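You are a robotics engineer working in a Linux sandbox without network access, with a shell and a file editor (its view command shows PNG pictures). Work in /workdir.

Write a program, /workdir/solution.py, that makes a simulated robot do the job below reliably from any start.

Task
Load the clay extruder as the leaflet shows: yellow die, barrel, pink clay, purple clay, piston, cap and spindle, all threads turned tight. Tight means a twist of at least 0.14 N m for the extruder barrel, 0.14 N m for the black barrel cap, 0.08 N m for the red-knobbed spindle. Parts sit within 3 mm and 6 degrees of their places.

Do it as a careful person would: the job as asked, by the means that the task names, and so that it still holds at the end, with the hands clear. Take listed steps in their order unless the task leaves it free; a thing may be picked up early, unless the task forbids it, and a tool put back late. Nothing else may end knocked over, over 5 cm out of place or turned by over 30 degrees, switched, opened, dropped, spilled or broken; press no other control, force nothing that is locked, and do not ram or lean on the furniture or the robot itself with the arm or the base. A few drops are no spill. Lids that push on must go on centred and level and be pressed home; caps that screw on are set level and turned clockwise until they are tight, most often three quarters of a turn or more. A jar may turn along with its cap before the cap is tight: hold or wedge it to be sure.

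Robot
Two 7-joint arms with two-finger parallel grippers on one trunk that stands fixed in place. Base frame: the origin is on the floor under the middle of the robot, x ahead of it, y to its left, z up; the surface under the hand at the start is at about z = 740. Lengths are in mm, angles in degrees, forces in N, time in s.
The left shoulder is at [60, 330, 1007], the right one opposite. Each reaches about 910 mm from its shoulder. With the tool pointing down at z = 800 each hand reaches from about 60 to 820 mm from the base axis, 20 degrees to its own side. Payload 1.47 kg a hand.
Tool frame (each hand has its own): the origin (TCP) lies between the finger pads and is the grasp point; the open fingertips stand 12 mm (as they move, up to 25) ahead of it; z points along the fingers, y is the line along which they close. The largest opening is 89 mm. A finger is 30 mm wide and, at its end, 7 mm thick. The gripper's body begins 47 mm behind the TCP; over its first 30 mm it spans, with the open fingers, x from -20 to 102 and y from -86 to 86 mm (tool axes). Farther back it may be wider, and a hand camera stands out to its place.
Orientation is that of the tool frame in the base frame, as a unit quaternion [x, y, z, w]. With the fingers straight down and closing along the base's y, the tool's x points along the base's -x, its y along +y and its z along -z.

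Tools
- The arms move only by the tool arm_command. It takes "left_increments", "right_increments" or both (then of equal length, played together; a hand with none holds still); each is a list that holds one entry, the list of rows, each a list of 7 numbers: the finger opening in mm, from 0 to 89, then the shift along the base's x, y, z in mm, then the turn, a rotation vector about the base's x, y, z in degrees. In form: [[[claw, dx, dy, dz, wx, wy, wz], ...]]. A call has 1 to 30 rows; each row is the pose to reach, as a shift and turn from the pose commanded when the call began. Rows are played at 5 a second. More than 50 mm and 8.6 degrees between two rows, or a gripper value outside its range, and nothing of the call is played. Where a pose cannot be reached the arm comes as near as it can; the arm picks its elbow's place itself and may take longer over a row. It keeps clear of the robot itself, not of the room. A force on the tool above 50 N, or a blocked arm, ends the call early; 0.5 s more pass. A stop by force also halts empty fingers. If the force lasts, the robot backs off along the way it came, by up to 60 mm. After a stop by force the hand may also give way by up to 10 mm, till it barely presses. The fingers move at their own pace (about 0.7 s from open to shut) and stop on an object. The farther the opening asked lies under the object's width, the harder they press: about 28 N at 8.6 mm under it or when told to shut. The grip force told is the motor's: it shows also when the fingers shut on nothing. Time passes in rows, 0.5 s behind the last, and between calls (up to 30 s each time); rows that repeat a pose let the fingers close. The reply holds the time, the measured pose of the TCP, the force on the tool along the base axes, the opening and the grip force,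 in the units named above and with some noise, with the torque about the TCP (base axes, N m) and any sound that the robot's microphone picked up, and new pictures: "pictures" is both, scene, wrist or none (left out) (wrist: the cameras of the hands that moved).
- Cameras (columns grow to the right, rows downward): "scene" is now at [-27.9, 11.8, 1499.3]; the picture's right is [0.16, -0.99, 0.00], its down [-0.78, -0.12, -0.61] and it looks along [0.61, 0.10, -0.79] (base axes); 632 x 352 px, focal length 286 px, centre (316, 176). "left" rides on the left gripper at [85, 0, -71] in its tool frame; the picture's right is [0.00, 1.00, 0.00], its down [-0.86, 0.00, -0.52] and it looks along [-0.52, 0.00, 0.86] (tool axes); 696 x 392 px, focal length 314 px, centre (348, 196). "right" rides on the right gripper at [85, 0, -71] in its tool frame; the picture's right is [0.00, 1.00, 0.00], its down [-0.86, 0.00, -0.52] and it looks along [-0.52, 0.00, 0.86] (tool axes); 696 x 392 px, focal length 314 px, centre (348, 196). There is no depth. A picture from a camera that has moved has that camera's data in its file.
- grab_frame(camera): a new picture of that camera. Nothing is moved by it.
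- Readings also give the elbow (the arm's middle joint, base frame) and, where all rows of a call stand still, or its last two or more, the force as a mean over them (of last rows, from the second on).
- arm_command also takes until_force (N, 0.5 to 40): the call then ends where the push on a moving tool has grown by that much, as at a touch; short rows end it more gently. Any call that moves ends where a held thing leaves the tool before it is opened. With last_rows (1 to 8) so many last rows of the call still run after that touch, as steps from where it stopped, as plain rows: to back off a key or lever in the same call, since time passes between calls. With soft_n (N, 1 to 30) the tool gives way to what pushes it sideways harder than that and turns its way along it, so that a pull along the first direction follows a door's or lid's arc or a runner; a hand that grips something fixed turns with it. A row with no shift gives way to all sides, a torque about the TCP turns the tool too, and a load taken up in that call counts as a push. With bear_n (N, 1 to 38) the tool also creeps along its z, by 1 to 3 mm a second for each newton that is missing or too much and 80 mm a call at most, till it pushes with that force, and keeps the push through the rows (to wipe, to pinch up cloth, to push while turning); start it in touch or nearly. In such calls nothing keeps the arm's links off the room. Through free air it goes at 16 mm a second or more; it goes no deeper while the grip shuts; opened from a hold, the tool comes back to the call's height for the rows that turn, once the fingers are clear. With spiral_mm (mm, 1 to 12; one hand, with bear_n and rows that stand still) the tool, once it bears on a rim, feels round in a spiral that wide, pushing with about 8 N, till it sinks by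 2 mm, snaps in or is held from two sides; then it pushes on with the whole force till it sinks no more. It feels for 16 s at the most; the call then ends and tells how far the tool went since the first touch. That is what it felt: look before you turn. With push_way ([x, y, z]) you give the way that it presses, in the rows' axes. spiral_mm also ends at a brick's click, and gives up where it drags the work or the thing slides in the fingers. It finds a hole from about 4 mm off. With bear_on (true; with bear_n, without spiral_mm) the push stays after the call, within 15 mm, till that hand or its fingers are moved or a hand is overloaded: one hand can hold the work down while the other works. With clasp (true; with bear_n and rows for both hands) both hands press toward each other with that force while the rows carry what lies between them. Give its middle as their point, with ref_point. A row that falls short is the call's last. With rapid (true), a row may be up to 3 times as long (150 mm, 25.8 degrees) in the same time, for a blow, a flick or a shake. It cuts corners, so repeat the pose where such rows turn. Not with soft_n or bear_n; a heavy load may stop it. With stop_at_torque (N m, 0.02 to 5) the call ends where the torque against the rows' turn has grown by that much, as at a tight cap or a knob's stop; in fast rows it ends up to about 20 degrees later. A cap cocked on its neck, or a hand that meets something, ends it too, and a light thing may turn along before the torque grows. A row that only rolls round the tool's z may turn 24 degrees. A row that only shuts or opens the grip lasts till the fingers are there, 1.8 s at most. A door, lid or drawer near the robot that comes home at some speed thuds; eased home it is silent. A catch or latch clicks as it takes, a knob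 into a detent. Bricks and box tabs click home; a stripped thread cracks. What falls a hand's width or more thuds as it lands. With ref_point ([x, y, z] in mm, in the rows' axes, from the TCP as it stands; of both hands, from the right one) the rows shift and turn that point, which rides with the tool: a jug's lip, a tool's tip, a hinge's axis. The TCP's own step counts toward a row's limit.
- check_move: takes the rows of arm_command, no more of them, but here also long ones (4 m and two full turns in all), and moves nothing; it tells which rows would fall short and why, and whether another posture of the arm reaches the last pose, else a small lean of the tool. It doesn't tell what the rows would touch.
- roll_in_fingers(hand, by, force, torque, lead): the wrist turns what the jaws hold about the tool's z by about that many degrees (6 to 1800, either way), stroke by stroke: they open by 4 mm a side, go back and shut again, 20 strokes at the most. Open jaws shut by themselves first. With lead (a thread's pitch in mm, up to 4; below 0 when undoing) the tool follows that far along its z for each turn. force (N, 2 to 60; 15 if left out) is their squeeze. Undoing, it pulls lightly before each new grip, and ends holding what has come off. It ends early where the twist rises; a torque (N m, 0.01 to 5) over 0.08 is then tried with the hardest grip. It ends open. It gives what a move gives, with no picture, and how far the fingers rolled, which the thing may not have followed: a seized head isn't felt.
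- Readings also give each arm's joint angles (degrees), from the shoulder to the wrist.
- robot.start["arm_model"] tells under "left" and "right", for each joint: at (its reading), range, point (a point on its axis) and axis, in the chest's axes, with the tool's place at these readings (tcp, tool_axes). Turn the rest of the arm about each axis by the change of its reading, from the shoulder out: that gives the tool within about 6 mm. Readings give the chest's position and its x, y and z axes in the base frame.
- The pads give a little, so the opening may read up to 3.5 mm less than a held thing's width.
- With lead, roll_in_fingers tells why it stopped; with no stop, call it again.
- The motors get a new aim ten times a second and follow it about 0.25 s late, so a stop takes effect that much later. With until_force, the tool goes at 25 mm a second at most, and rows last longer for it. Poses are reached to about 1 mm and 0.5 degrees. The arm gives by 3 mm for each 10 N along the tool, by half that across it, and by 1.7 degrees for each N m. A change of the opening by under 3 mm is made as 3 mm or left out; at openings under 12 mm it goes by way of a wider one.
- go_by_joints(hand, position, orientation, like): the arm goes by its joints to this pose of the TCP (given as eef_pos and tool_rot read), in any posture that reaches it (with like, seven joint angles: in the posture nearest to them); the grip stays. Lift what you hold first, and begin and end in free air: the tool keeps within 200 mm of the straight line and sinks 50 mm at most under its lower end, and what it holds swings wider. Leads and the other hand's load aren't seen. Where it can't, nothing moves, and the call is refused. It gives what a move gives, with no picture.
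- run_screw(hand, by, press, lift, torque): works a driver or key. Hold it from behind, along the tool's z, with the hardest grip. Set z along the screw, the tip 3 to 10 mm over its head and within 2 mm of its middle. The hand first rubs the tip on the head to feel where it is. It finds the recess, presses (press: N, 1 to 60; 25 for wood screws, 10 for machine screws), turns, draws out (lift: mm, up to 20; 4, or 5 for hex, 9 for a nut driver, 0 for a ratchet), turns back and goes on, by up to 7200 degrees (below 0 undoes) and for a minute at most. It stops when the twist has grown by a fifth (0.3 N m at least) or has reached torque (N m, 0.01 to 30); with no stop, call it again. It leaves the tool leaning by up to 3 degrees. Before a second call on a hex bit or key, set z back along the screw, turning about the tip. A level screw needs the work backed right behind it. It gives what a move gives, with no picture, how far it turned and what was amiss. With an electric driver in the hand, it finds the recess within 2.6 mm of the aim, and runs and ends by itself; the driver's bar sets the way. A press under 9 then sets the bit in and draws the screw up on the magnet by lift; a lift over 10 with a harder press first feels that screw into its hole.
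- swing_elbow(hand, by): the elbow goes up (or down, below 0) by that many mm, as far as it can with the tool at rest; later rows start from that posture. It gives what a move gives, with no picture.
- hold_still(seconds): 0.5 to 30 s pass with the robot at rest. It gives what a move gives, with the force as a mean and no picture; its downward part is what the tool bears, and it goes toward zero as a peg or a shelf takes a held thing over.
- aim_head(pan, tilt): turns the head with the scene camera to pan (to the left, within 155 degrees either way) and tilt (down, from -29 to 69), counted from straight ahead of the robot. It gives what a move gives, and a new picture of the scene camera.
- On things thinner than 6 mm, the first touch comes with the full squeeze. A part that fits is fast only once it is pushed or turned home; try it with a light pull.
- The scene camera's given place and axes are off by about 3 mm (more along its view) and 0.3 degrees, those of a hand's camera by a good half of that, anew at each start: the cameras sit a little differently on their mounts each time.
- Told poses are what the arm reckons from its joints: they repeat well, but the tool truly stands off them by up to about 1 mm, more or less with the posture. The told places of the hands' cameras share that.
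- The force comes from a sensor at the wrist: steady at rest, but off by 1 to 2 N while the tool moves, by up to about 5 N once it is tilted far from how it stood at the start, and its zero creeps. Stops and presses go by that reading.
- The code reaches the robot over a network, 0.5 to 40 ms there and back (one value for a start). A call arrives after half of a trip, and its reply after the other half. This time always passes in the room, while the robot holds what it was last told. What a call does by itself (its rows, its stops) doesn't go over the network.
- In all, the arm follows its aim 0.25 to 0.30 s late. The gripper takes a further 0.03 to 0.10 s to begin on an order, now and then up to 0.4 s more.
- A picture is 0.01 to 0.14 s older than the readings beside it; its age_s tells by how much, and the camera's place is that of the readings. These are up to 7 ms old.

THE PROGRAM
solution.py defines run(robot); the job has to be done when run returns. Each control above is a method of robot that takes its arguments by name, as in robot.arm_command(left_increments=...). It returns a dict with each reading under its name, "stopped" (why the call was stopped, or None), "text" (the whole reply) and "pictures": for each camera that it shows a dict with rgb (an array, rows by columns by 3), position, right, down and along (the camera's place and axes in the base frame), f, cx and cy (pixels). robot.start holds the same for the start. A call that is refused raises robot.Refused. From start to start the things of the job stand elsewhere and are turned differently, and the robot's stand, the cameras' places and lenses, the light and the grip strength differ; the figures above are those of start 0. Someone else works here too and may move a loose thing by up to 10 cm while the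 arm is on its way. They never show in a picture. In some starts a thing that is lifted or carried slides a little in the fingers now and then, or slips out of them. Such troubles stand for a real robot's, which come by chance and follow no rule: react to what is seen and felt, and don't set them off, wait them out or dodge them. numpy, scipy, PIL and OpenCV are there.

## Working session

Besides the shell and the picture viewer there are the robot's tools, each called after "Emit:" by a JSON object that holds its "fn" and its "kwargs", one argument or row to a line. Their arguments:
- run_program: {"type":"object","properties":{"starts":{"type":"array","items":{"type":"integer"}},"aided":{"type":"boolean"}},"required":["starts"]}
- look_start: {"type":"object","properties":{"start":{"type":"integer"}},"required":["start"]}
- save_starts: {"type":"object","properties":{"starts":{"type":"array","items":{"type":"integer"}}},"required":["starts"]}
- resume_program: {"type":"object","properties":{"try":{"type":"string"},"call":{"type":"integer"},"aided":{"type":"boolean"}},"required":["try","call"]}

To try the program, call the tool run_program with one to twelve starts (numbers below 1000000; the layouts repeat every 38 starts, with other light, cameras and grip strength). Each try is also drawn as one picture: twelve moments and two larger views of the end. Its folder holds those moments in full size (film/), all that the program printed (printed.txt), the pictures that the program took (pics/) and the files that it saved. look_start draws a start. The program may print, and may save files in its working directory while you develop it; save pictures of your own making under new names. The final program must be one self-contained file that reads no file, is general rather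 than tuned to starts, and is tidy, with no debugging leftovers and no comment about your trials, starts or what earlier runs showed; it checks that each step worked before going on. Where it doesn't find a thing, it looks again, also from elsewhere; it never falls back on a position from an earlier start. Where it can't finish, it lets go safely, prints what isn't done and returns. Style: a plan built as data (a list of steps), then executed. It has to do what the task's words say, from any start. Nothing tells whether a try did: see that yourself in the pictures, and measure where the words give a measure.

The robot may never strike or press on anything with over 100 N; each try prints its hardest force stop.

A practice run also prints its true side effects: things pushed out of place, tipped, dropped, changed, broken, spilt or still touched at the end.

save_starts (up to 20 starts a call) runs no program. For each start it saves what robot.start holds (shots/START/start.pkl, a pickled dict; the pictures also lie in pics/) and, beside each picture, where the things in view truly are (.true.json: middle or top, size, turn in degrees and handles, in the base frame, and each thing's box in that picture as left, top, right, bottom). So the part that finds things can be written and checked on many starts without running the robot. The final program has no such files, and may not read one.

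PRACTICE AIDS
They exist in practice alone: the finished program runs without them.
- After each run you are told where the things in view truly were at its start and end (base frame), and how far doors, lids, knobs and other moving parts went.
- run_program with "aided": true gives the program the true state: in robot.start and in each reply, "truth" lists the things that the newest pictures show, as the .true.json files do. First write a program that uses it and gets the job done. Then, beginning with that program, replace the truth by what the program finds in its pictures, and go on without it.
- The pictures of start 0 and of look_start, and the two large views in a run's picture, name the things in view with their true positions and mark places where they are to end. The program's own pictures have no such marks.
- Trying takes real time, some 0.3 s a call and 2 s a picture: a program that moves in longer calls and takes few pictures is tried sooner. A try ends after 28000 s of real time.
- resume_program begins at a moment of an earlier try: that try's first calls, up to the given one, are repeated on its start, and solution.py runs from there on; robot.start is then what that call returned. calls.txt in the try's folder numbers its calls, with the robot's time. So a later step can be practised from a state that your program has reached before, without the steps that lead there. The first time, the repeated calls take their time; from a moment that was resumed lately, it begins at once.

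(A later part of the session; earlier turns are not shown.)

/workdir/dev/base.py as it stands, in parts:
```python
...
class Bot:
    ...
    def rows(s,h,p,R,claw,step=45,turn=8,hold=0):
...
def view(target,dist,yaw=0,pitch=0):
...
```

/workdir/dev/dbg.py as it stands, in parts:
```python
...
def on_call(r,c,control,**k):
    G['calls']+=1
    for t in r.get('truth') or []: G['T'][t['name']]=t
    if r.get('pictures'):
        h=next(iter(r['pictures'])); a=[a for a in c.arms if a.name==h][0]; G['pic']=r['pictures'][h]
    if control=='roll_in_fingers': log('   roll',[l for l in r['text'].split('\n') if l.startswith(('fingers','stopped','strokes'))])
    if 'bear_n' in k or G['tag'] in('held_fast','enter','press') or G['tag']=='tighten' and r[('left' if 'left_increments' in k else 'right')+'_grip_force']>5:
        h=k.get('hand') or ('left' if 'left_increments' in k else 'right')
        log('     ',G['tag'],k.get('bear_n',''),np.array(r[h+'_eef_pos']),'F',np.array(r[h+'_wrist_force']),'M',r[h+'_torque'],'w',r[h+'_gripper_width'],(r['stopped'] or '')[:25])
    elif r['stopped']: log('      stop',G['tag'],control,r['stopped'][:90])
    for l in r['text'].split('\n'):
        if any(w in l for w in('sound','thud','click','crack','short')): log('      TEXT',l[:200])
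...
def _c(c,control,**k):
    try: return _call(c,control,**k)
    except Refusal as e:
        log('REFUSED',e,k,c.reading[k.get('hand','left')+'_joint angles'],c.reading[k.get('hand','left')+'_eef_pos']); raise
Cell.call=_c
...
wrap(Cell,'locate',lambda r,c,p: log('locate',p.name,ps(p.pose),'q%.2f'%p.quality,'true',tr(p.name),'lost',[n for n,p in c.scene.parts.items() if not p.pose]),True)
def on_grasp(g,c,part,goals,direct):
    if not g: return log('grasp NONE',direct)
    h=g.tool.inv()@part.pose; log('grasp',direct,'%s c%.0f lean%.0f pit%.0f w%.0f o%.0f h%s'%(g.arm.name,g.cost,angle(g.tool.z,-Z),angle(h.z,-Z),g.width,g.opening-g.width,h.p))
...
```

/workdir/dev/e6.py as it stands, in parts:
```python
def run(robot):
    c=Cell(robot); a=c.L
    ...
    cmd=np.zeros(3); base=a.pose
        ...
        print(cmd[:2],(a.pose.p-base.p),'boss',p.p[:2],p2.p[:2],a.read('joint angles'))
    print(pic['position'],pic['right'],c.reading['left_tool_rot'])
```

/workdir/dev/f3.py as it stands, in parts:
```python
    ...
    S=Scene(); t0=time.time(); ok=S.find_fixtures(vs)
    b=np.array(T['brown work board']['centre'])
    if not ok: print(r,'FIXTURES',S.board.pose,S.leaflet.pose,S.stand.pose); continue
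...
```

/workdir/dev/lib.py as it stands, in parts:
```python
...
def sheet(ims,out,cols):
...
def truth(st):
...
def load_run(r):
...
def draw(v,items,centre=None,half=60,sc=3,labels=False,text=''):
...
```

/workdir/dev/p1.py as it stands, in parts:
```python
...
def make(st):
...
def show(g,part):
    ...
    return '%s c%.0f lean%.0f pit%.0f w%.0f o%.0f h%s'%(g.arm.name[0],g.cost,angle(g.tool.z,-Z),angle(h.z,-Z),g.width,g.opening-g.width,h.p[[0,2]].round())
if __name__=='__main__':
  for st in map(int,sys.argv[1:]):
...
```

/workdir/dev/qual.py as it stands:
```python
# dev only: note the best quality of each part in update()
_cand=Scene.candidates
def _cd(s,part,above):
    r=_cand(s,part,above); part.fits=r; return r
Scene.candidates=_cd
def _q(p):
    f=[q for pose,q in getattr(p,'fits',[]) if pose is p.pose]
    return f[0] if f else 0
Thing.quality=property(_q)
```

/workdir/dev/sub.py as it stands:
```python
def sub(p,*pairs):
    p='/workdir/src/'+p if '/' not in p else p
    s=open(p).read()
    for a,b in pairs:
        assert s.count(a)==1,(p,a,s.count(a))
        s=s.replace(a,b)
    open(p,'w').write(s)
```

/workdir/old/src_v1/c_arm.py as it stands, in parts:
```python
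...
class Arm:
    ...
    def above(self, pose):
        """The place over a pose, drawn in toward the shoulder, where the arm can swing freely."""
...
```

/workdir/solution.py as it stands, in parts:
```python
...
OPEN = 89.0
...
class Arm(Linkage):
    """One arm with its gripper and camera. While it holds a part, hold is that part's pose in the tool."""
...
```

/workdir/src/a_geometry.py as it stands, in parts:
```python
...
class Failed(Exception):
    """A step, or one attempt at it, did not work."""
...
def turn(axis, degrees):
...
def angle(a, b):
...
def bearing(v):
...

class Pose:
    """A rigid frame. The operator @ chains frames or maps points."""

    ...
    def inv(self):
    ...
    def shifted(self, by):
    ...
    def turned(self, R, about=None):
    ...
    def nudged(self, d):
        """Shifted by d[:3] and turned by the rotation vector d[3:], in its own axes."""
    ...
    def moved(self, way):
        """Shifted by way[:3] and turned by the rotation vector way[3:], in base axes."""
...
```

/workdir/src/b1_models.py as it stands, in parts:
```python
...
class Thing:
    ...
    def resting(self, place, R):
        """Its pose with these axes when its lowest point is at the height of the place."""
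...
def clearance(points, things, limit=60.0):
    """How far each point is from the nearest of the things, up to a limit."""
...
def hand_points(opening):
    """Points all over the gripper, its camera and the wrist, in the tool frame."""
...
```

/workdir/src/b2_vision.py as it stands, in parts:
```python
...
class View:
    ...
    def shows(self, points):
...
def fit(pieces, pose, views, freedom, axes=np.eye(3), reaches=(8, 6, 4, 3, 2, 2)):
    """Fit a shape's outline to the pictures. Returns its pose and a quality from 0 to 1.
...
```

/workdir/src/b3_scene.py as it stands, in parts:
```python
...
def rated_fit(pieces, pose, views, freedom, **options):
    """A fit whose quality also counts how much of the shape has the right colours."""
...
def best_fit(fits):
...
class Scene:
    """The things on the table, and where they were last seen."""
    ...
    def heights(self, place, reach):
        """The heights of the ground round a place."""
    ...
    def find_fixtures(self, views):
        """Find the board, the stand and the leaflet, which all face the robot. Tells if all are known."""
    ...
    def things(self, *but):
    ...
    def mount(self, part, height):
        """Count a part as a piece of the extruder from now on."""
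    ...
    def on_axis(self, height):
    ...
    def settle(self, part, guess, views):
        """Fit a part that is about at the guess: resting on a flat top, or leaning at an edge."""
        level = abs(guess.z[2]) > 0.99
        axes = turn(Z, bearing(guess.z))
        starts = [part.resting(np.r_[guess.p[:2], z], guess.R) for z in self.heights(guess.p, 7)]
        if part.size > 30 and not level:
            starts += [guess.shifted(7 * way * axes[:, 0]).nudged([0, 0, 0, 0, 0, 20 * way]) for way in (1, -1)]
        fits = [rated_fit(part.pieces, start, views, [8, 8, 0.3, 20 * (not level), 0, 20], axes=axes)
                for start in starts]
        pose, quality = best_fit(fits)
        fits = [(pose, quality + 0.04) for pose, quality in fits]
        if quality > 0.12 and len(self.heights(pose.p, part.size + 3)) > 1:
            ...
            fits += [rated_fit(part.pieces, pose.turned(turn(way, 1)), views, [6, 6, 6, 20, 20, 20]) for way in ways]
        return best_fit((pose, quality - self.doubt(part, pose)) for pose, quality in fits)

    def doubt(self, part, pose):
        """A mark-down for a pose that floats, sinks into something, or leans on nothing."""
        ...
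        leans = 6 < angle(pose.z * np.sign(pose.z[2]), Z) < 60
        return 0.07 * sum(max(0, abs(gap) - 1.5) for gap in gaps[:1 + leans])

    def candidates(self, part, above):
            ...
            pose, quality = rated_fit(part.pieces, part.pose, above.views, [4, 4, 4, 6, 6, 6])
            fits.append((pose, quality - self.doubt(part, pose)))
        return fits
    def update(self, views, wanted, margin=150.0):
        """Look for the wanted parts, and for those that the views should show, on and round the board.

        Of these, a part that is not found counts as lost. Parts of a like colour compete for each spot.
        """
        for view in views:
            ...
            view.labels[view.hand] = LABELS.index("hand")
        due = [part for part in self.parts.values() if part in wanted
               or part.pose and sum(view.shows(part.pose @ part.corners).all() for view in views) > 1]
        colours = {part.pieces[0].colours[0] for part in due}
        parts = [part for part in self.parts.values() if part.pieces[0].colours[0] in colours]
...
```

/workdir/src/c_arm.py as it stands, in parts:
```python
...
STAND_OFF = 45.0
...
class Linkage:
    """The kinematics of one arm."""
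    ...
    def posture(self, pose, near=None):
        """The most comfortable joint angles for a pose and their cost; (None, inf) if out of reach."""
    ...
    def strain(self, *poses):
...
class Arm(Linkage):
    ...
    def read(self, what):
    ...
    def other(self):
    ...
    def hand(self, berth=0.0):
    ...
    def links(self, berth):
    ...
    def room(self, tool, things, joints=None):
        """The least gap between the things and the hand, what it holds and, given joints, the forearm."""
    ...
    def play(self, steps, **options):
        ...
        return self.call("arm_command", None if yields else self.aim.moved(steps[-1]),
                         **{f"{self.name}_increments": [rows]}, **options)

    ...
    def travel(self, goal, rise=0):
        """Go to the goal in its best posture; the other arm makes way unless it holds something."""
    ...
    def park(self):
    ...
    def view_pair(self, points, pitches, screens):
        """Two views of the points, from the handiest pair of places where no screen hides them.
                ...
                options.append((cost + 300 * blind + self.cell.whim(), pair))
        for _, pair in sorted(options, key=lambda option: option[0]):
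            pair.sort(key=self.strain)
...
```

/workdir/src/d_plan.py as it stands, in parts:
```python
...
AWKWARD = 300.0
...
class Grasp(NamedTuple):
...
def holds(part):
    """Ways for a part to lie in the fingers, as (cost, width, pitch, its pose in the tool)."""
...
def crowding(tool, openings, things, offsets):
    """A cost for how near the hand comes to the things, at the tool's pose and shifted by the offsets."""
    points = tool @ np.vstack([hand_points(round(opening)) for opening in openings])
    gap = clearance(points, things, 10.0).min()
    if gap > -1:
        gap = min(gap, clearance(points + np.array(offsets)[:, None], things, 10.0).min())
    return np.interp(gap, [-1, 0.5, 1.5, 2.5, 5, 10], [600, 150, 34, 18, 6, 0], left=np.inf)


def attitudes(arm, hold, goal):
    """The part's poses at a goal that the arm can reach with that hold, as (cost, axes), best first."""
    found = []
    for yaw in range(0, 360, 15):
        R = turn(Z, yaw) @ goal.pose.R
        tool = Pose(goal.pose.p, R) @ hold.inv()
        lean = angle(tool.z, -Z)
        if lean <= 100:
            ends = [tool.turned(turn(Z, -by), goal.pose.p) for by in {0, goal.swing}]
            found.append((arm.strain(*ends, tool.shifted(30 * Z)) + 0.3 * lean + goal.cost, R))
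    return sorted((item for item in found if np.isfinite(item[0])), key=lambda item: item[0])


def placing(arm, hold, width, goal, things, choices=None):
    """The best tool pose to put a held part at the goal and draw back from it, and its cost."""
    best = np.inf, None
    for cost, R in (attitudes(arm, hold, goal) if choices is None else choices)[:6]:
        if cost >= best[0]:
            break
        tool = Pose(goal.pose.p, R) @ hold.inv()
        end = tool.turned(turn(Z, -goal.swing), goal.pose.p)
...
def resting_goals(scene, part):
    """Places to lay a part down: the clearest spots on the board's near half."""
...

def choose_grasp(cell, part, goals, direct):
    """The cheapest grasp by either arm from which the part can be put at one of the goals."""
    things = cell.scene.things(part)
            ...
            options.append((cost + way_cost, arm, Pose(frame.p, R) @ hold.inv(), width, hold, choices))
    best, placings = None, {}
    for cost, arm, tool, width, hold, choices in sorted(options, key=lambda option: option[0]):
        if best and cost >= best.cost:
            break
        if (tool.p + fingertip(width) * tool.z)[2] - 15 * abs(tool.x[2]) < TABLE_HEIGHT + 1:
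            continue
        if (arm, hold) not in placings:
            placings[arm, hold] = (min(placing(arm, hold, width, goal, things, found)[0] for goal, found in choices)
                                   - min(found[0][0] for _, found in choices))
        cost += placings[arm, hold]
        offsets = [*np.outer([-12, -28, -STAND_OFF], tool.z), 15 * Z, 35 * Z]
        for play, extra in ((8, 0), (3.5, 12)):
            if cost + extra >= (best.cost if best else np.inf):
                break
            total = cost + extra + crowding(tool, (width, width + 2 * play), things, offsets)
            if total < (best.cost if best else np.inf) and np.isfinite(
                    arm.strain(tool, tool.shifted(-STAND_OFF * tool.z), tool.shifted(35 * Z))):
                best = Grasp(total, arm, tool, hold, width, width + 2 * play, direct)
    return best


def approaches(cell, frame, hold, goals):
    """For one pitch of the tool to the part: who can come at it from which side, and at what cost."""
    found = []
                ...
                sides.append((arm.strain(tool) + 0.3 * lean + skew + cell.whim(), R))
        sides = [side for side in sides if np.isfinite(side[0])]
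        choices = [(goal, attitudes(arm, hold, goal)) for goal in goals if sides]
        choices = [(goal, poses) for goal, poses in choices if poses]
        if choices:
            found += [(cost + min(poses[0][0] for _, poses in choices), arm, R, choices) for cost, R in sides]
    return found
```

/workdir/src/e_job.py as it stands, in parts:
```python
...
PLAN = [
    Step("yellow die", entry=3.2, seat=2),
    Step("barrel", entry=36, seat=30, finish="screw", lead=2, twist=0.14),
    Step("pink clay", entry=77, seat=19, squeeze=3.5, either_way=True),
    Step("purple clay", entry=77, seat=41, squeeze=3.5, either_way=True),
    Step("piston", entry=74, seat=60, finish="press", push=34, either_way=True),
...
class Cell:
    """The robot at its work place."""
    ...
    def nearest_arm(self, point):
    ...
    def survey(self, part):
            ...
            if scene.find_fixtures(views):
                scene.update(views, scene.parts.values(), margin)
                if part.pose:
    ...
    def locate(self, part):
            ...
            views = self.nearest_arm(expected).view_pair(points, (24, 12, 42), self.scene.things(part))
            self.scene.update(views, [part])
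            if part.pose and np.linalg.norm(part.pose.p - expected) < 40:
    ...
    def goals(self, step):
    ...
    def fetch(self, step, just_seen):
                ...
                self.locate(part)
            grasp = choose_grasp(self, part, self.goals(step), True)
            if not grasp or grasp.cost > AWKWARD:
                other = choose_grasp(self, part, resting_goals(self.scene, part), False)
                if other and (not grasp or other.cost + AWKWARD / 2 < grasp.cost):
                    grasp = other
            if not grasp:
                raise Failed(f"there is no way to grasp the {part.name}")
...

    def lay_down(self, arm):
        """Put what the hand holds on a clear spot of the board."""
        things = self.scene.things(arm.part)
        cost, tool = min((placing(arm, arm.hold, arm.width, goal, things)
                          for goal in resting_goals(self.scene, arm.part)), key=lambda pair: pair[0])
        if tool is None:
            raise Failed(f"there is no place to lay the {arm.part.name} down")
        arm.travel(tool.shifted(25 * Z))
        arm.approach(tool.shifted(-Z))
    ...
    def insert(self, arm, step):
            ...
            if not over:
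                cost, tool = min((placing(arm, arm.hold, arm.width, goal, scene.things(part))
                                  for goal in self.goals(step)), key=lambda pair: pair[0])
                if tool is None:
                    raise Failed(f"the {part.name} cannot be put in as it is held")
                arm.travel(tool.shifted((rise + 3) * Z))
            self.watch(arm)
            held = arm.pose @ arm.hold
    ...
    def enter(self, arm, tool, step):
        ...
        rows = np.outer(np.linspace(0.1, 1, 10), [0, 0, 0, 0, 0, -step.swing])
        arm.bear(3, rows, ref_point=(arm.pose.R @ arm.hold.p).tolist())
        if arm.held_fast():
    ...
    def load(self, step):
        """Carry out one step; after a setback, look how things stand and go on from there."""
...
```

View /workdir/v/a.png

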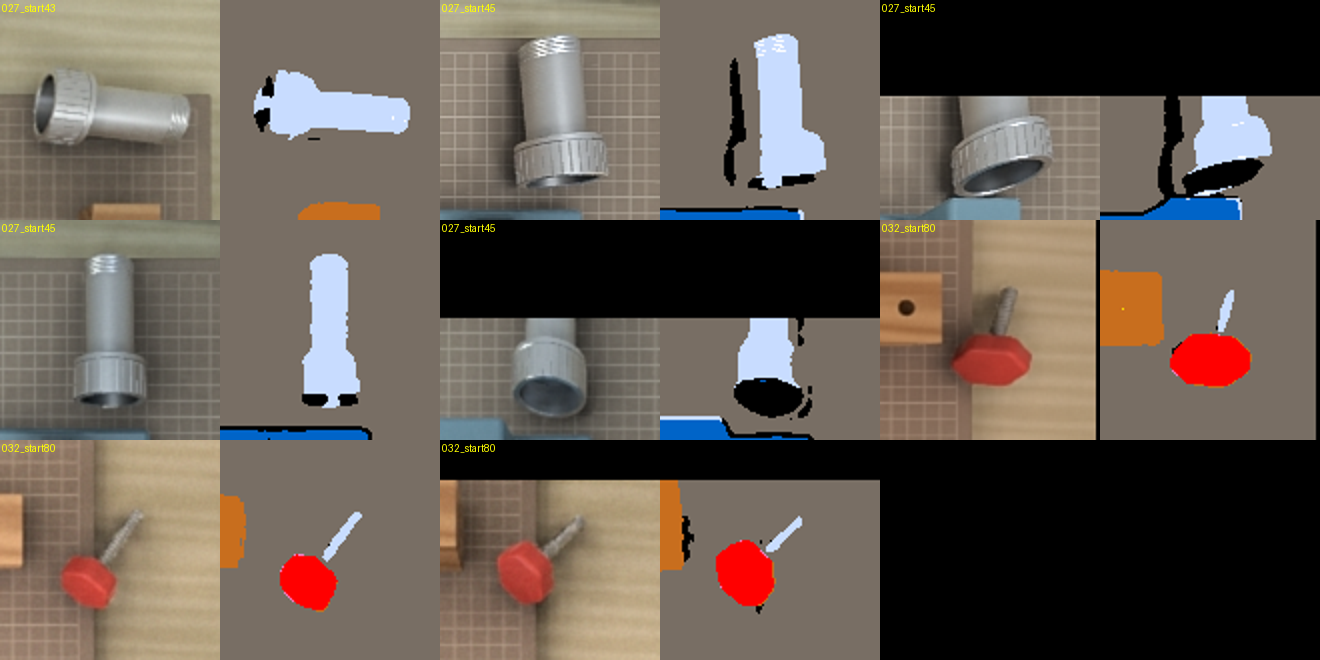

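```bash
cd /workdir && cat > v/a.py <<'E'
exec(open('/workdir/dev/lib.py').read())
ims=[]
for r,n,name in (('027_start43','barrel','extruder barrel'),('027_start45','barrel','extruder barrel'),('027_start40','barrel','extruder barrel'),('032_start80','spindle','red-knobbed spindle'),('027_start40','spindle','red-knobbed spindle')):
    V=load_run('/workdir/runs/'+r); vs=V['survey'][:4]; T=truth(r.split('start')[1]); c=np.array(T[name]['centre'])
    S=Scene(); S.find_fixtures(vs); S.update(vs,list(S.parts.values())); p=S.parts[n]
    print(r,c,T[name]['tilt'],T[name]['yaw'])
    for pose,q in p.fits: print('   ',pose.p,'t%.0f b%.0f q%.2f doubt %.2f fit %.2f'%(angle(pose.z,Z),bearing(pose.z),q,S.doubt(p,pose),fit(p.pieces,pose,vs,[.01]*6,reaches=(2,))[1]))
    pose=best_fit(p.fits)[0]
    for v in vs:
        if v.shows(c): ims+= [draw(v,[(p.pieces,pose)],c,half=55,sc=2,text=r)]
sheet(ims,'/workdir/v/a.png',6)
E
python v/a.py
```

```text
027_start43 [ 727. -279.  768.] 96 -37.0
    [ 759.2  -309.77  758.87] t96 b-8 q-0.05 doubt 0.21 fit 0.26
    [ 698.95 -298.94  767.86] t96 b174 q-0.55 doubt 0.72 fit 0.26
    [ 730.08 -282.22  767.87] t96 b-86 q0.32 doubt 0.00 fit 0.41
    [ 756.96 -317.91  758.88] t99 b-37 q-0.06 doubt 0.21 fit 0.23
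    [ 737.29 -304.53  791.  ] t0 b-99 q0.10 doubt 0.00 fit 0.12
    [ 813.57 -167.1   782.02] t0 b107 q0.15 doubt 0.00 fit 0.29
    [807.28 206.01 782.01] t0 b-149 q0.22 doubt 0.00 fit 0.27
    [808.67  30.85 782.01] t0 b115 q0.26 doubt 0.00 fit 0.28
    [ 727.73 -303.44  790.99] t180 b-52 q0.10 doubt 0.00 fit 0.18
    [ 808.68 -172.94  782.  ] t180 b-129 q0.12 doubt 0.00 fit 0.25
    [801.26 203.21 782.  ] t180 b94 q0.24 doubt 0.00 fit 0.32
    [804.69  35.11 782.01] t180 b23 q0.24 doubt 0.00 fit 0.27
027_start45 [ 694. -137.  768.] 96 2.0
    [ 715.81 -106.47  767.87] t96 b89 q0.22 doubt 0.00 fit 0.34
    [ 690.83 -138.81  767.94] t96 b174 q0.44 doubt 0.00 fit 0.46
    [ 694.52 -145.66  767.94] t96 b-173 q0.33 doubt 0.00 fit 0.34
    [ 715.33 -165.42  767.86] t96 b-89 q0.26 doubt 0.00 fit 0.34
    [ 721.71 -151.74  791.01] t0 b161 q0.16 doubt 0.00 fit 0.25
    [ 676.14 -143.19  791.  ] t0 b-13 q0.33 doubt 0.00 fit 0.33
    [ 835.95 -299.5   782.01] t0 b167 q0.12 doubt 0.00 fit 0.25
    [ 787.06 -268.6   782.01] t0 b169 q0.16 doubt 0.00 fit 0.24
    [ 715.84 -136.5   790.98] t180 b-46 q0.14 doubt 0.00 fit 0.26
    [ 669.04 -142.36  790.98] t180 b-173 q0.26 doubt 0.00 fit 0.35
    [ 835.21 -301.91  782.01] t180 b-56 q0.09 doubt 0.00 fit 0.17
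    [ 783.51 -267.8   782.  ] t180 b-28 q0.13 doubt 0.00 fit 0.25
027_start40 [775.  -5. 768.] 96 100.0
    [776.53  -3.11 767.89] t95 b100 q0.48 doubt 0.00 fit 0.45
    [777.14  -3.76 767.9 ] t92 b108 q0.42 doubt 0.01 fit 0.39
    [781.92 -11.65 767.87] t97 b-80 q0.30 doubt 0.00 fit 0.29
    [779.15 -44.51 767.86] t96 b-102 q0.19 doubt 0.00 fit 0.21
    [787.28 -14.   791.01] t0 b-134 q0.24 doubt 0.00 fit 0.25
    [777.09   8.48 791.  ] t0 b176 q0.26 doubt 0.00 fit 0.30
    [777.45  20.94 791.  ] t0 b173 q0.19 doubt 0.00 fit 0.23
    [857.79 265.73 782.01] t0 b175 q0.31 doubt 0.00 fit 0.35
    [786.43 -22.53 790.99] t180 b-107 q0.17 doubt 0.00 fit 0.22
    [773.76  14.07 790.98] t180 b97 q0.16 doubt 0.00 fit 0.26
    [777.72  19.78 791.02] t180 b-41 q0.13 doubt 0.00 fit 0.26
    [851.06 270.78 782.01] t180 b37 q0.32 doubt 0.00 fit 0.38
032_start80 [ 640. -209.  756.] 67 -59.0
    [ 640.13 -209.83  761.14] t69 b142 q0.39 doubt 0.23 fit 0.62
    [ 640.11 -209.86  761.1 ] t69 b142 q0.39 doubt 0.23 fit 0.62
    [780.75 -57.35 751.63] t78 b-86 q0.32 doubt 0.00 fit 0.31
    [824.65 331.94 751.64] t77 b-152 q0.21 doubt 0.00 fit 0.26
    [823.62 318.69 773.99] t180 b-114 q0.18 doubt 0.00 fit 0.19
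    [805.78 310.92 774.01] t180 b-35 q0.33 doubt 0.00 fit 0.33
    [787.95 -80.34 774.02] t180 b96 q0.25 doubt 0.00 fit 0.26
    [789.65   4.41 774.02] t180 b38 q0.24 doubt 0.00 fit 0.26
027_start40 [ 659. -200.  755.] 86 77.0
    [ 658.25 -199.08  755.56] t86 b-105 q0.54 doubt 0.00 fit 0.54
    [ 657.85 -198.45  756.57] t87 b-104 q0.48 doubt 0.05 fit 0.53
    [840.58 -83.02 751.63] t77 b84 q0.29 doubt 0.00 fit 0.26
    [727.93 304.62 760.64] t78 b-53 q0.38 doubt 0.00 fit 0.42
    [ 851.45 -113.06  774.01] t180 b-8 q0.27 doubt 0.00 fit 0.36
    [851.95 276.58 774.01] t180 b44 q0.32 doubt 0.00 fit 0.42
    [346.82  27.75 774.01] t180 b-169 q0.07 doubt 0.00 fit 0.14
    [851.8  133.08 774.01] t180 b12 q0.31 doubt 0.00 fit 0.39
```

View /workdir/v/a.png

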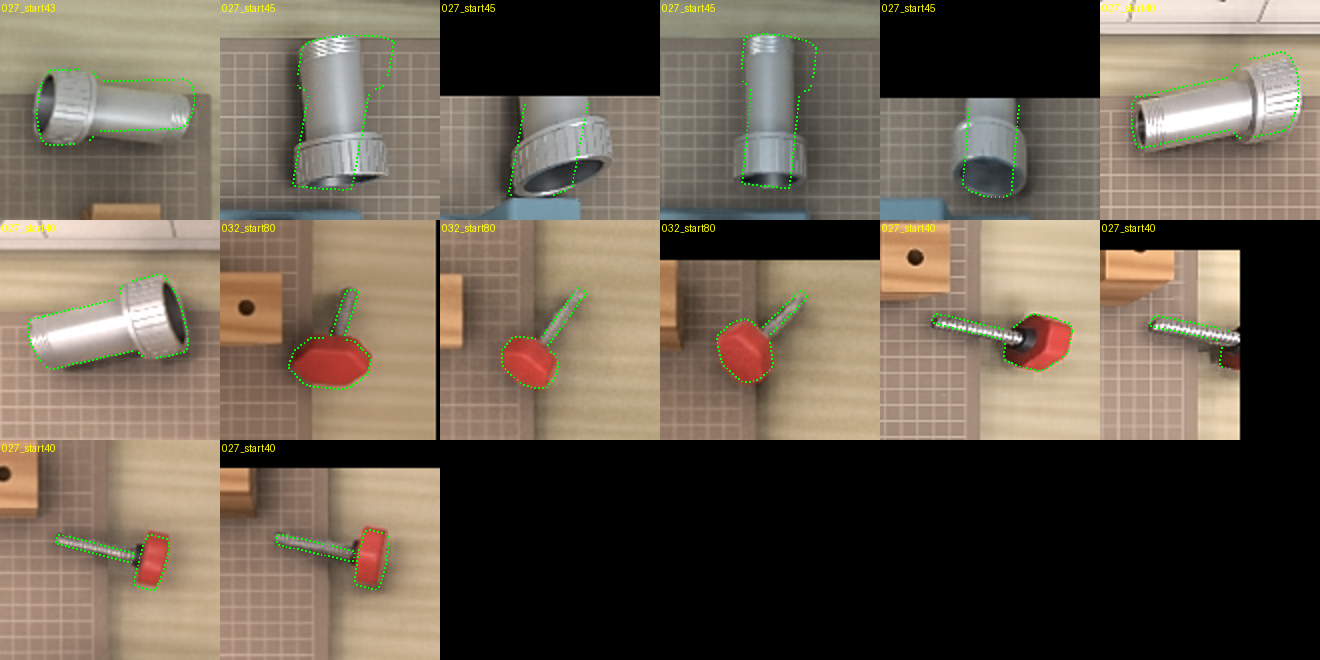

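```bash
cd /workdir && cat > v/ed.py <<'E'
exec(open('/workdir/dev/sub.py').read())
sub('b3_scene.py',
('''        level = abs(guess.z[2]) > 0.99
        axes = turn(Z, bearing(guess.z))
        starts = [part.resting(np.r_[guess.p[:2], z], guess.R) for z in self.heights(guess.p, 7)]
        if part.size > 30 and not level:
            starts += [guess.shifted(7 * way * axes[:, 0]).nudged([0, 0, 0, 0, 0, 20 * way]) for way in (1, -1)]
        fits = [rated_fit(part.pieces, start, views, [8, 8, 0.3, 20 * (not level), 0, 20], axes=axes)
                for start in starts]
        pose, quality = best_fit(fits)
''','''        def flat_fit(start, **options):
            return rated_fit(part.pieces, start, views, [8, 8, 0.3, 20 * (not level), 0, 20], axes=axes, **options)

        level = abs(guess.z[2]) > 0.99
        axes = turn(Z, bearing(guess.z))
        fits = [flat_fit(part.resting(np.r_[guess.p[:2], z], guess.R)) for z in self.heights(guess.p, 7)]
        if part.size > 30 and not level:
            fits += [flat_fit(guess.turned(turn(Z, way)), reaches=(16, 12, 8, 6, 4, 3, 2)) for way in (0, 180)]
            pose = best_fit(fits)[0]
            fits += [flat_fit(pose.shifted(5 * way * axes[:, 0]).nudged([0, 0, 0, 0, 0, 20 * way])) for way in (1, -1)]
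        pose, quality = best_fit(fits)
'''),
("quality - self.doubt(part, pose)) for pose, quality in fits)","quality - self.doubt(part, pose, views)) for pose, quality in fits)"),
("    def doubt(self, part, pose):","    def doubt(self, part, pose, views):"),
("        return 0.07 * sum(max(0, abs(gap) - 1.5) for gap in gaps[:1 + leans])",
 "        blur = max(1.0, min(np.linalg.norm(view.camera.p - pose.p) for view in views) / 270) ** 2\n        return 0.07 * sum(max(0, abs(gap) / blur - 1.5) for gap in gaps[:1 + leans])"),
("quality - self.doubt(part, pose)))","quality - self.doubt(part, pose, above.views)))"))
E
python v/ed.py; (python dev/f3.py runs/032_* runs/027_start3[89] > v/o1.txt 2>&1 &) ; python dev/f3.py runs/027_start4* ; sleep 25; cat v/o1.txt
```

```text
027_start40 [-2.  1.] [0. 1.]| yel 0.59 bar 0.60(!e7.9 t22) pin 0.95 pur 0.75 pis 0.71 cap 1.02 spi 0.54 gre 0.67 red 0.71 7s
027_start41 [-0.  0.] [-0.  1.]| yel 0.88 bar 0.82 pin 0.93 pur 0.90 pis 0.86 cap 0.97 spi 0.81 gre 0.86 red 0.88 8s
027_start42 [-0. -0.] [-0. -0.]| yel 0.86 bar 0.84 pin 0.89 pur 0.86 pis 0.91 cap 0.86 spi 0.81 gre 0.89 red 0.91 7s
027_start43 [-1.  0.] [0. 0.]| yel 0.77 bar 0.48(!e5.6 t7) pin 0.84 pur 0.82 pis 0.81 cap 0.93 spi 0.80 gre 0.83 red 0.82 6s
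027_start44 [ 0. -1.] [ 0. -0.]| yel 0.92 bar 0.67 pin 0.91 pur 0.90 pis 0.83 cap 0.93 spi 0.65 gre 0.89 red 0.94 8s
027_start45 [-1.  1.] [-1.  0.]| yel 0.62 bar 0.70 pin 0.84 pur 0.84 pis 0.91 cap 0.93 spi 0.79 gre 0.74 red 0.74 6s
027_start46 [-0.  1.] [0. 0.]| yel 0.81(!e3.9 t2) bar 0.62 pin 0.89 pur 0.82 pis 0.81 cap 0.79 spi 0.74 gre 0.75 red 0.67 7s
027_start47 [-0.  0.] [ 0. -0.]| yel 0.79 bar 0.70 pin 0.93 pur 0.97 pis 0.87 cap 0.92 spi 0.75 gre 0.87 red 0.84 8s
027_start48 [ 0. -0.] [-0. -0.]| yel 0.87 bar 0.77 pin 0.84 pur 0.90 pis 0.81 cap 0.86 spi 0.81 gre 0.88 red 0.88 7s
027_start49 [ 1. -0.] [0. 1.]| yel 0.83(!e3.0 t67) bar 0.70(!e4.6 t1) pin 0.83 pur 0.81 pis 0.81 cap 0.84 spi 0.80 gre 0.80 red 0.79 7s
032_start102 [-1. -1.] [ 0. -1.]| yel 0.79 bar 0.67 pin 0.92 pur 0.84 pis 0.81 cap 0.81 spi 0.74 gre 0.98 red 0.96 6s
032_start76 [-1.  0.] [-1.  0.]| yel 0.78 bar 0.78 pin 0.77 pur 0.79 pis 0.81 cap 0.82 spi 0.70 gre 0.80 red 0.78 7s
032_start80 [ 1. -3.] [ 1. -2.]| yel 0.80 bar 0.81 pin 0.72 pur 0.65(!e3.7 t0) pis 0.81 cap 0.82 spi 0.57(!e5.3 t2) gre 0.81 red 0.77 7s
032_start81 [ 0. -0.] [1. 1.]| yel 0.81(!e3.6 t1) bar 0.59(!e3.7 t9) pin 0.76 pur 0.73 pis 0.74 cap 0.73(!e3.7 t10) spi 0.78 gre 0.66 red 0.74 7s
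032_start83 [1. 1.] [1. 1.]| yel 0.71 bar 0.69 pin 0.91 pur 0.94 pis 0.93 cap 0.88 spi 0.77 gre 0.85 red 0.85 7s
032_start86 [-1. -1.] [-1. -1.]| yel 0.84 bar 0.55 pin 0.57 pur 0.82 pis 0.74 cap 0.82 spi 0.70 gre 0.76 red 0.90 6s
```

```bash
cd /workdir && cat > v/ed.py <<'E'
exec(open('/workdir/dev/sub.py').read())
sub('b3_scene.py',
("quality - self.doubt(part, pose, views)) for pose, quality in fits)","quality - self.doubt(part, pose)) for pose, quality in fits)"),
("    def doubt(self, part, pose, views):","    def doubt(self, part, pose):"),
("        blur = max(1.0, min(np.linalg.norm(view.camera.p - pose.p) for view in views) / 270) ** 2\n        return 0.07 * sum(max(0, abs(gap) / blur - 1.5) for gap in gaps[:1 + leans])",
 "        return 0.08 * np.sqrt(sum(max(0, abs(gap) - 1.5) for gap in gaps[:1 + leans]))"),
("quality - self.doubt(part, pose, above.views)))","quality - self.doubt(part, pose)))"),
('''        """Look for the wanted parts, and for those that the views should show, on and round the board.

        Of these, a part that is not found counts as lost. Parts of a like colour compete for each spot.
''','''        """Look on and round the board for the wanted part, lost ones, and those that the views should show.

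        Of these, a part that is not found counts as lost. Parts of a like colour compete for each spot.
'''),
('''        due = [part for part in self.parts.values() if part in wanted
               or part.pose and sum(view.shows(part.pose @ part.corners).all() for view in views) > 1]
''','''        due = [part for part in self.parts.values() if part is wanted or not part.pose
               or sum(view.shows(part.pose @ part.corners).all() for view in views) > 1]
'''))
sub('e_job.py',("scene.update(views, scene.parts.values(), margin)","scene.update(views, part, margin)"),("self.scene.update(views, [part])","self.scene.update(views, part)"))
E
python v/ed.py; cat > dev/k1.py <<'E'
# kinematic dry run of the whole job with true poses (no vision, no physics)
exec(open('/workdir/dev/p1.py').read().split("if __name__")[0])
class Fake(Rob):
    class Refused(Exception): pass
    def __init__(s,st):
        super().__init__(st); s.r=dict(s.start); s.r['stopped']=None; s.stop={'left':0,'right':0}; s.n=0; s.L={h:Linkage(s.start,h) for h in('left','right')}; s.worst=[99,99]; s.t=0
    def pose(s,h): return Pose(s.r[h+'_eef_pos'],Rotation.from_quat(s.r[h+'_tool_rot']).as_matrix())
    def put(s,h,pose,like):
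        q=s.L[h].posture(pose,np.array(like))[0]
        if q is None: s.notes.append('unreach'); q=np.array(like)
        elif abs(q-like).max()>60: s.notes.append('jump%.0f'%abs(q-like).max())
        s.r[h+'_joint angles']=q; s.r[h+'_eef_pos']=pose.p; s.r[h+'_tool_rot']=Rotation.from_matrix(pose.R).as_quat()
        a=[a for a in s.cell.arms if a.name==h][0]; s.cell.reading=s.r
        g=a.room(pose,[a.other.hand(),*a.other.links(0)],q); s.worst[0]=min(s.worst[0],g)
    def arm_command(s,**k):
        s.n+=1; h='left' if 'left_increments' in k else 'right'; rows=np.array(k[h+'_increments'][0]); p=s.pose(h); s.t+=len(rows)/5+.5
        assert len(rows)<=30 and np.linalg.norm(np.diff(np.r_[np.zeros((1,7)),rows],axis=0)[:,1:4],axis=1).max()<=50 and np.linalg.norm(np.diff(np.r_[np.zeros((1,7)),rows],axis=0)[:,4:],axis=1).max()<=8.6
        w=max(rows[-1,0],s.stop[h]); s.r[h+'_gripper_width']=w; s.r[h+'_grip_force']=28*(rows[-1,0]<s.stop[h])
        if rows[-1,0]>s.stop[h]+2: s.stop[h]=0
        if abs(rows[-1,1:]).max()>0:
            for row in rows[[len(rows)//3,2*len(rows)//3,-1]]:
                q=p.moved(row[1:])
                if 'ref_point' in k: q=p.turned(turn(row[4:],1),p.p+k['ref_point'])
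                s.put(h,q,s.r[h+'_joint angles'])
        return s.r
    def go_by_joints(s,hand,position,orientation,like):
        s.n+=1; s.t+=1.5; s.put(hand,Pose(position,Rotation.from_quat(orientation).as_matrix()),like); return s.r
Rob=Fake
Arm.look=lambda a: type('V',(),{})()
Scene.update=Scene.find_extruder=lambda *a: None
fit=rated_fit=lambda pieces,pose,*a,**k: (pose,1.0)
Arm.held_fast=Arm.tighten=lambda *a: True
def _ins(c,step):
    part=c.scene.parts[step.part]; part.pose=c.scene.on_axis(step.entry)
    c.nearest_arm(part.pose.p).view_pair(part.pose @ part.corners[::11], (66, 54, 78), []); return 0.0
Cell.inspect=_ins
_pick=Cell.pick
def _p(c,part,g,sq):
    c.robot.notes.append('[%s%s]'%(show(g,part),'' if g.direct else ' RELAY')); g.arm.grip(OPEN); c.robot.stop[g.arm.name]=0
    _grip=Arm.grip
    def grip(a,o):
        if o<g.width: c.robot.stop[a.name]=g.width
        _grip(a,o)
    Arm.grip=grip
    try: _pick(c,part,g,sq)
    finally: Arm.grip=_grip
Cell.pick=_p
_screw=Cell.screw
def _s(c,step):
    _grip=Arm.grip
    def grip(a,o):
        if o==0: c.robot.stop[a.name]=2*c.scene.parts[step.part].pieces[0].radius-1
        _grip(a,o)
    Arm.grip=grip
    try: _screw(c,step)
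    finally: Arm.grip=_grip
Cell.screw=_s
if __name__=='__main__':
  for st in map(int,sys.argv[1:]):
    c=make(st); c.robot.cell=c; R=c.robot; R.notes=[]; print('==',st)
    for a in c.arms: a.park()
    for step in PLAN:
        t0=time.time(); R.notes=[]; R.worst=[99,99]
        if not c.scene.parts[step.part].pose: c.scene.mount(c.scene.parts[step.part],step.seat); continue
        try: c.load(step)
        except Failed as e: print('GIVEUP',e); break
        print('  ',step.part,*R.notes,'gap %.0f'%R.worst[0],'%.0fs'%(time.time()-t0),flush=True)
E
timeout 560 python dev/k1.py 5 26 > v/k5.txt 2>&1 & timeout 560 python dev/k1.py 19 7 > v/k7.txt 2>&1; wait; cat v/k5.txt v/k7.txt
```

```text
== 5
   yellow die [l c230 lean20 pit60 w24 o16 h[15. 23.]] gap 60 9s
   barrel [r c103 lean6 pit90 w29 o16 h[20. 17.]] gap 60 4s
   pink clay [r c42 lean0 pit0 w19 o16 h[ 0. 24.]] gap 27 5s
   purple clay [r c41 lean0 pit0 w19 o16 h[ 0. 24.]] gap 27 9s
   piston [r c107 lean0 pit0 w19 o16 h[ 0. 25.]] gap 28 7s
   cap [r c42 lean0 pit0 w38 o16 h[ 0. 20.]] gap 28 8s
   spindle [r c68 lean2 pit75 w34 o16 h[-31.  25.]] gap 60 5s
== 26
   yellow die [l c174 lean0 pit0 w24 o16 h[ 0. 24.]] gap 52 8s
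Setback: the right hand has no place to look from.
   barrel [l c123 lean6 pit90 w29 o16 h[-5. 17.]] [l c83 lean21 pit75 w29 o16 h[ 0. 17.]] gap 43 6s
   pink clay [l c45 lean0 pit0 w19 o16 h[ 0. 24.]] gap 60 5s
   purple clay [l c52 lean0 pit0 w19 o16 h[ 0. 24.]] gap 54 4s
   piston [l c106 lean0 pit0 w19 o16 h[ 0. 25.]] gap 60 5s
   cap [l c38 lean0 pit0 w38 o16 h[ 0. 20.]] gap 27 5s
   spindle [r c122 lean15 pit75 w34 o16 h[-32.  26.]] gap 60 4s
== 19
   yellow die [l c150 lean0 pit0 w24 o16 h[ 0. 24.]] gap 25 10s
```

```bash
cd /workdir && cat > v/ed.py <<'E'
exec(open('/workdir/dev/sub.py').read())
sub('d_plan.py',
('''    gap = clearance(points, things, 10.0).min()
    if gap > -1:
        gap = min(gap, clearance(points + np.array(offsets)[:, None], things, 10.0).min())
    return''','''    path = (points + np.array(offsets)[:, None]).reshape(-1, 3)
    gap = np.inf
    for batch in (np.r_[points[::23], path[::61]], points, path):
        if gap > -1:
            gap = min(gap, clearance(batch, things, 10.0).min())
    return'''),
('''def placing(arm, hold, width, goal, things, choices=None):
    """The best tool pose to put a held part at the goal and draw back from it, and its cost."""
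    best = np.inf, None
    for cost, R in (attitudes(arm, hold, goal) if choices is None else choices)[:6]:
        if cost >= best[0]:
            break
''','''def placing(arm, hold, width, choices, things):
    """The cost of the best of these choices for putting a held part down and drawing back, and the tool's pose."""
    best = np.inf, None
    for cost, goal, R in choices:
        if cost >= best[0]:
            break
'''),
('''def attitudes(arm, hold, goal):
    """The part's poses at a goal that the arm can reach with that hold, as (cost, axes), best first."""
    found = []
    for yaw in range(0, 360, 15):
        R = turn(Z, yaw) @ goal.pose.R
        tool = Pose(goal.pose.p, R) @ hold.inv()
        lean = angle(tool.z, -Z)
        if lean <= 100:
            ends = [tool.turned(turn(Z, -by), goal.pose.p) for by in {0, goal.swing}]
            found.append((arm.strain(*ends, tool.shifted(30 * Z)) + 0.3 * lean + goal.cost, R))
    return sorted((item for item in found if np.isfinite(item[0])), key=lambda item: item[0])
''','''def attitudes(arm, hold, goals):
    """The handiest ways for the arm to bring a part so held to the goals, as (cost, goal, axes), best first."""
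    found = []
    for goal in goals:
        ways = []
        for yaw in range(0, 360, 15):
            R = turn(Z, yaw) @ goal.pose.R
            tool = Pose(goal.pose.p, R) @ hold.inv()
            lean = angle(tool.z, -Z)
            if lean <= 100:
                ends = [tool.turned(turn(Z, -by), goal.pose.p) for by in {0, goal.swing}]
                ways.append((arm.strain(*ends, tool.shifted(30 * Z)) + 0.3 * lean + goal.cost, goal, R))
        found += cheapest(ways)[:6]
    return cheapest(found)
'''),
('''        if (arm, hold) not in placings:
            placings[arm, hold] = (min(placing(arm, hold, width, goal, things, found)[0] for goal, found in choices)
                                   - min(found[0][0] for _, found in choices))
        cost += placings[arm, hold]
        offsets = [*np.outer([-12, -28, -STAND_OFF], tool.z), 15 * Z, 35 * Z]
        for play, extra in ((8, 0), (3.5, 12)):
            if cost + extra >= (best.cost if best else np.inf):
                break
            total = cost + extra + crowding(tool, (width, width + 2 * play), things, offsets)
            if total < (best.cost if best else np.inf) and np.isfinite(
                    arm.strain(tool, tool.shifted(-STAND_OFF * tool.z), tool.shifted(35 * Z))):
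                best = Grasp(total, arm, tool, hold, width, width + 2 * play, direct)
    return best
''','''        offsets = [*np.outer([-12, -28, -STAND_OFF], tool.z), 15 * Z, 35 * Z]
        for opening, total in ((width + 16, cost), (width + 7, cost + 12)):
            if total + placings.get((arm, hold), 0) >= bound:
                break
            total += crowding(tool, (width, opening), things, offsets)
            if total < bound and np.isfinite(arm.strain(tool, *map(tool.shifted, offsets[2::2]))):
                if (arm, hold) not in placings:
                    placings[arm, hold] = placing(arm, hold, width, choices, things)[0] - choices[0][0]
                if total + placings[arm, hold] < bound:
                    bound = total + placings[arm, hold]
                    best = Grasp(bound, arm, tool, hold, width, opening, direct)
    return best
'''),
('''    best, placings = None, {}
    for cost, arm, tool, width, hold, choices in sorted(options, key=lambda option: option[0]):
        if best and cost >= best.cost:
            break
''','''    best, placings = None, {}
    for cost, arm, tool, width, hold, choices in cheapest(options):
        if cost >= bound:
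            break
'''),
('''def choose_grasp(cell, part, goals, direct):
    """The cheapest grasp by either arm from which the part can be put at one of the goals."""''',
'''def choose_grasp(cell, part, goals, direct, bound=np.inf):
    """The cheapest grasp, under a bound, from which either arm can put the part at one of the goals."""'''),
('''        sides = [side for side in sides if np.isfinite(side[0])]
        choices = [(goal, attitudes(arm, hold, goal)) for goal in goals if sides]
        choices = [(goal, poses) for goal, poses in choices if poses]
        if choices:
            found += [(cost + min(poses[0][0] for _, poses in choices), arm, R, choices) for cost, R in sides]
''','''        choices = cheapest(sides) and attitudes(arm, hold, goals)
        if choices:
            found += [(cost + choices[0][0], arm, R, choices) for cost, R in sides]
'''))
sub('a_geometry.py',('''class Pose:''','''def cheapest(options):
    """The options whose first entry, their cost, is finite, cheapest first."""
    return sorted((option for option in options if np.isfinite(option[0])), key=lambda option: option[0])


class Pose:'''))
sub('c_arm.py',("for _, pair in sorted(options, key=lambda option: option[0]):","for _, pair in cheapest(options):"))
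sub('e_job.py',
('''            grasp = choose_grasp(self, part, self.goals(step), True)
            if not grasp or grasp.cost > AWKWARD:
                other = choose_grasp(self, part, resting_goals(self.scene, part), False)
                if other and (not grasp or other.cost + AWKWARD / 2 < grasp.cost):
                    grasp = other
''','''            grasp = choose_grasp(self, part, self.goals(step), True, AWKWARD)
            if not grasp:
                grasp = choose_grasp(self, part, resting_goals(self.scene, part), False)
                bound = grasp.cost + AWKWARD / 2 if grasp else np.inf
                grasp = choose_grasp(self, part, self.goals(step), True, bound) or grasp
'''),
('''        things = self.scene.things(arm.part)
        cost, tool = min((placing(arm, arm.hold, arm.width, goal, things)
                          for goal in resting_goals(self.scene, arm.part)), key=lambda pair: pair[0])
        if tool is None:
            raise Failed(f"there is no place to lay the {arm.part.name} down")
''','''        tool = self.placement(arm, resting_goals(self.scene, arm.part))
'''),
('''    def lay_down(self, arm):''','''    def placement(self, arm, goals):
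        """The tool's pose that puts what the hand holds at one of the goals."""
        tool = placing(arm, arm.hold, arm.width, attitudes(arm, arm.hold, goals), self.scene.things(arm.part))[1]
        if not tool:
            raise Failed(f"the {arm.part.name} cannot be put there as it is held")
        return tool

    def lay_down(self, arm):'''),
('''                cost, tool = min((placing(arm, arm.hold, arm.width, goal, scene.things(part))
                                  for goal in self.goals(step)), key=lambda pair: pair[0])
                if tool is None:
                    raise Failed(f"the {part.name} cannot be put in as it is held")
                arm.travel(tool.shifted((rise + 3) * Z))
''','''                arm.travel(self.placement(arm, self.goals(step)).shifted((rise + 3) * Z))
'''))
sub('/workdir/dev/dbg.py',("def on_grasp(g,c,part,goals,direct):","def on_grasp(g,c,part,goals,direct,bound=0):"))
E
python v/ed.py; cat > v/a.py <<'E'
exec(open('/workdir/dev/p1.py').read().split("if __name__")[0])
import cProfile,pstats
c=make(19); S=c.scene; S.mount(S.parts['yellow die'],2); part=S.parts['barrel']
print(part.pose.p,part.pose.z,clearance(part.pose@part.skin,S.things(part,S.table)).min(),len(holds(part)),len(hand_points(40)))
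t0=time.time(); g=choose_grasp(c,part,c.goals(PLAN[1]),True,300); print(show(g,part),time.time()-t0,flush=True)
pr=cProfile.Profile(); pr.enable()
t0=time.time(); g=choose_grasp(c,part,resting_goals(S,part),False); print(show(g,part),time.time()-t0,flush=True)
pr.disable(); pstats.Stats(pr).sort_stats('cumtime').print_stats(14)
E
timeout 400 python v/a.py | cut -c1-150
```

```text
[777. 116. 759.] [ 0.12  0.99 -0.1 ] -3.1712109578612058 1869 888
NONE 2.139411449432373
NONE 11.113283395767212
         6161229 function calls (6141812 primitive calls) in 11.107 seconds

   Ordered by: cumulative time
   List reduced from 161 to 14 due to restriction <14>

   ncalls  tottime  percall  cumtime  percall filename:lineno(function)
        1    0.037    0.037   11.105   11.105 /workdir/src/d_plan.py:108(choose_grasp)
       24    0.005    0.000    7.312    0.305 /workdir/src/d_plan.py:138(approaches)
       20    0.051    0.003    7.108    0.355 /workdir/src/d_plan.py:59(attitudes)
     4192    0.003    0.000    6.846    0.002 /workdir/src/c_arm.py:70(strain)
     4192    0.004    0.000    6.844    0.002 {built-in method builtins.max}
    12416    0.015    0.000    6.839    0.001 /workdir/src/c_arm.py:71(<genexpr>)
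     8224    4.872    0.001    6.824    0.001 /workdir/src/c_arm.py:36(posture)
     6020    0.337    0.000    3.640    0.001 /workdir/src/d_plan.py:48(crowding)
     6391    0.422    0.000    3.093    0.000 /workdir/src/b1_models.py:83(clearance)
    70299    0.128    0.000    2.135    0.000 /workdir/src/b1_models.py:74(distance)
   121427    0.249    0.000    0.964    0.000 /workdir/src/b1_models.py:4(outside)
   364359    0.778    0.000    0.778    0.000 {method 'reduce' of 'numpy.ufunc' objects}
    44735    0.312    0.000    0.778    0.000 /workdir/src/b1_models.py:48(distance)
    76692    0.236    0.000    0.733    0.000 /workdir/src/b1_models.py:21(distance)
```

```bash
cd /workdir && grep -v '^\[[0-9]* [0-9]*s cpu[0-9]*\]       \(tighten\|enter\|held_fast\|press\)' runs/032_start95/log.txt | grep -v "   fits" | sed -n '2p;12,30p' | cut -c1-330; python - <<'E'
exec(open('/workdir/dev/lib.py').read())
for st in range(38):
    T=truth(st); b=T['brown work board']; L=[t for n,t in T.items() if 'leaflet' in n.lower() or 'card' in n.lower()]
    print(st,b['centre'],[(t['name'],np.round(np.subtract(t['centre'],b['centre'])),t['yaw'],t['tilt']) for t in L])
E
```

```text
[28 42s cpu9] survey {'yellow die': '0.86', 'barrel': '0.76', 'pink clay': '0.88', 'purple clay': '0.87', 'piston': '0.85', 'cap': '0.92', 'spindle': '0.83', 'green die': '0.92', 'red die': '0.91'} stand [574.5  -0.9 817. ] t0.0 leaf [796.6 -13.  740. ] t22.0
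[72 156s cpu34] inspect 0.861136217556691 [576.   -1.5 819.9] t0.7 true ([575.0, 0.0, 819.0], 0) stand [575.7  -1.2 817. ] q0.73 shares 
[72 156s cpu34] ==== STEP 1 barrel
[83 182s cpu37] locate barrel [776.8 116.3 759.1] t96.4 q0.90 true ([777.0, 116.0, 759.0], 96) lost []
[83 182s cpu45] grasp True left c301 lean31 pit90 w29 o7 h[-0.1  0.  19.7]
[83 182s cpu154] grasp False left c185 lean17 pit105 w29 o7 h[-4.9 -0.  18.4]
[87 220s cpu154]    stand-off q0.44 [ 0.7 -2.9  0. ]
[90 227s cpu154] picked barrel w 28.7 25.8 hold [-0.4 -0.3 20.1] [57.3 -0.3  0.1]
[101 253s cpu156] watch [576.   -3.2 877.7] t0.2 true ([575.0, -1.0, 877.0], 0) hold [ 0.9 -1.1 22.3] [57.3 -0.   0.1] stand [576.4  -1.  817. ] q0.62 ([581.0, 0.0, 783.0], 0)
[104 260s cpu156] enter True [-0.4 -0.7  1.3]
[120 291s cpu157] inspect 6.979735799753939 [575.2  -0.8 854. ] t0.2 true ([575.0, 0.0, 853.0], 0) stand [575.5  -0.8 817. ] q0.71 shares 
[130 372s cpu157]    roll ['fingers rolled: 900.0', 'strokes: 7']
[131 385s cpu157]    roll ['fingers rolled: 10.0', 'strokes: 2', 'stopped: the twist at the wrist rose to the torque asked for']
[131 385s cpu157]       stop tighten roll_in_fingers the twist at the wrist rose to the torque asked for
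[134 390s cpu157] tighten True
[144 407s cpu158] inspect 1.2776488590808412 [575.5  -0.6 848.3] t0.2 true ([575.0, 0.0, 847.0], 0) stand [575.7  -0.5 817. ] q0.71 shares 
[144 407s cpu158] ==== STEP 2 pink clay
[150 416s cpu159] locate pink clay [420.6 -69.9 749.6] t90.3 q1.15 true ([420.0, -69.0, 749.0], 90) lost []
[150 416s cpu164] grasp True right c96 lean0 pit90 w19 o16 h[13.8 -0.  20. ]
[154 428s cpu164]    stand-off q0.99 [-0.2  0.3  0. ]
0 [595.0, 100.0, 759.0] []
1 [595.0, 100.0, 759.0] []
2 [645.0, 100.0, 759.0] []
3 [595.0, 100.0, 759.0] []
4 [595.0, 100.0, 759.0] []
5 [595.0, -50.0, 759.0] []
6 [595.0, 50.0, 759.0] []
7 [595.0, -100.0, 759.0] []
8 [595.0, 50.0, 759.0] []
9 [595.0, -50.0, 759.0] []
10 [595.0, 50.0, 759.0] []
11 [595.0, -50.0, 759.0] []
12 [645.0, -100.0, 759.0] []
13 [595.0, 100.0, 759.0] []
14 [595.0, -100.0, 759.0] []
15 [595.0, 0.0, 759.0] []
16 [645.0, 0.0, 759.0] []
17 [595.0, 50.0, 759.0] []
18 [595.0, 50.0, 759.0] []
19 [595.0, 0.0, 759.0] []
20 [595.0, 100.0, 759.0] []
21 [595.0, 0.0, 759.0] []
22 [595.0, -100.0, 759.0] []
23 [595.0, 0.0, 759.0] []
24 [595.0, 50.0, 759.0] []
25 [595.0, 50.0, 759.0] []
26 [645.0, 150.0, 759.0] []
27 [595.0, 100.0, 759.0] []
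28 [645.0, 100.0, 759.0] []
29 [595.0, 100.0, 759.0] []
30 [595.0, 100.0, 759.0] []
31 [645.0, -50.0, 759.0] []
32 [645.0, 50.0, 759.0] []
33 [595.0, 50.0, 759.0] []
34 [595.0, 50.0, 759.0] []
35 [595.0, 0.0, 759.0] []
36 [645.0, 150.0, 759.0] []
37 [595.0, 100.0, 759.0] []
```

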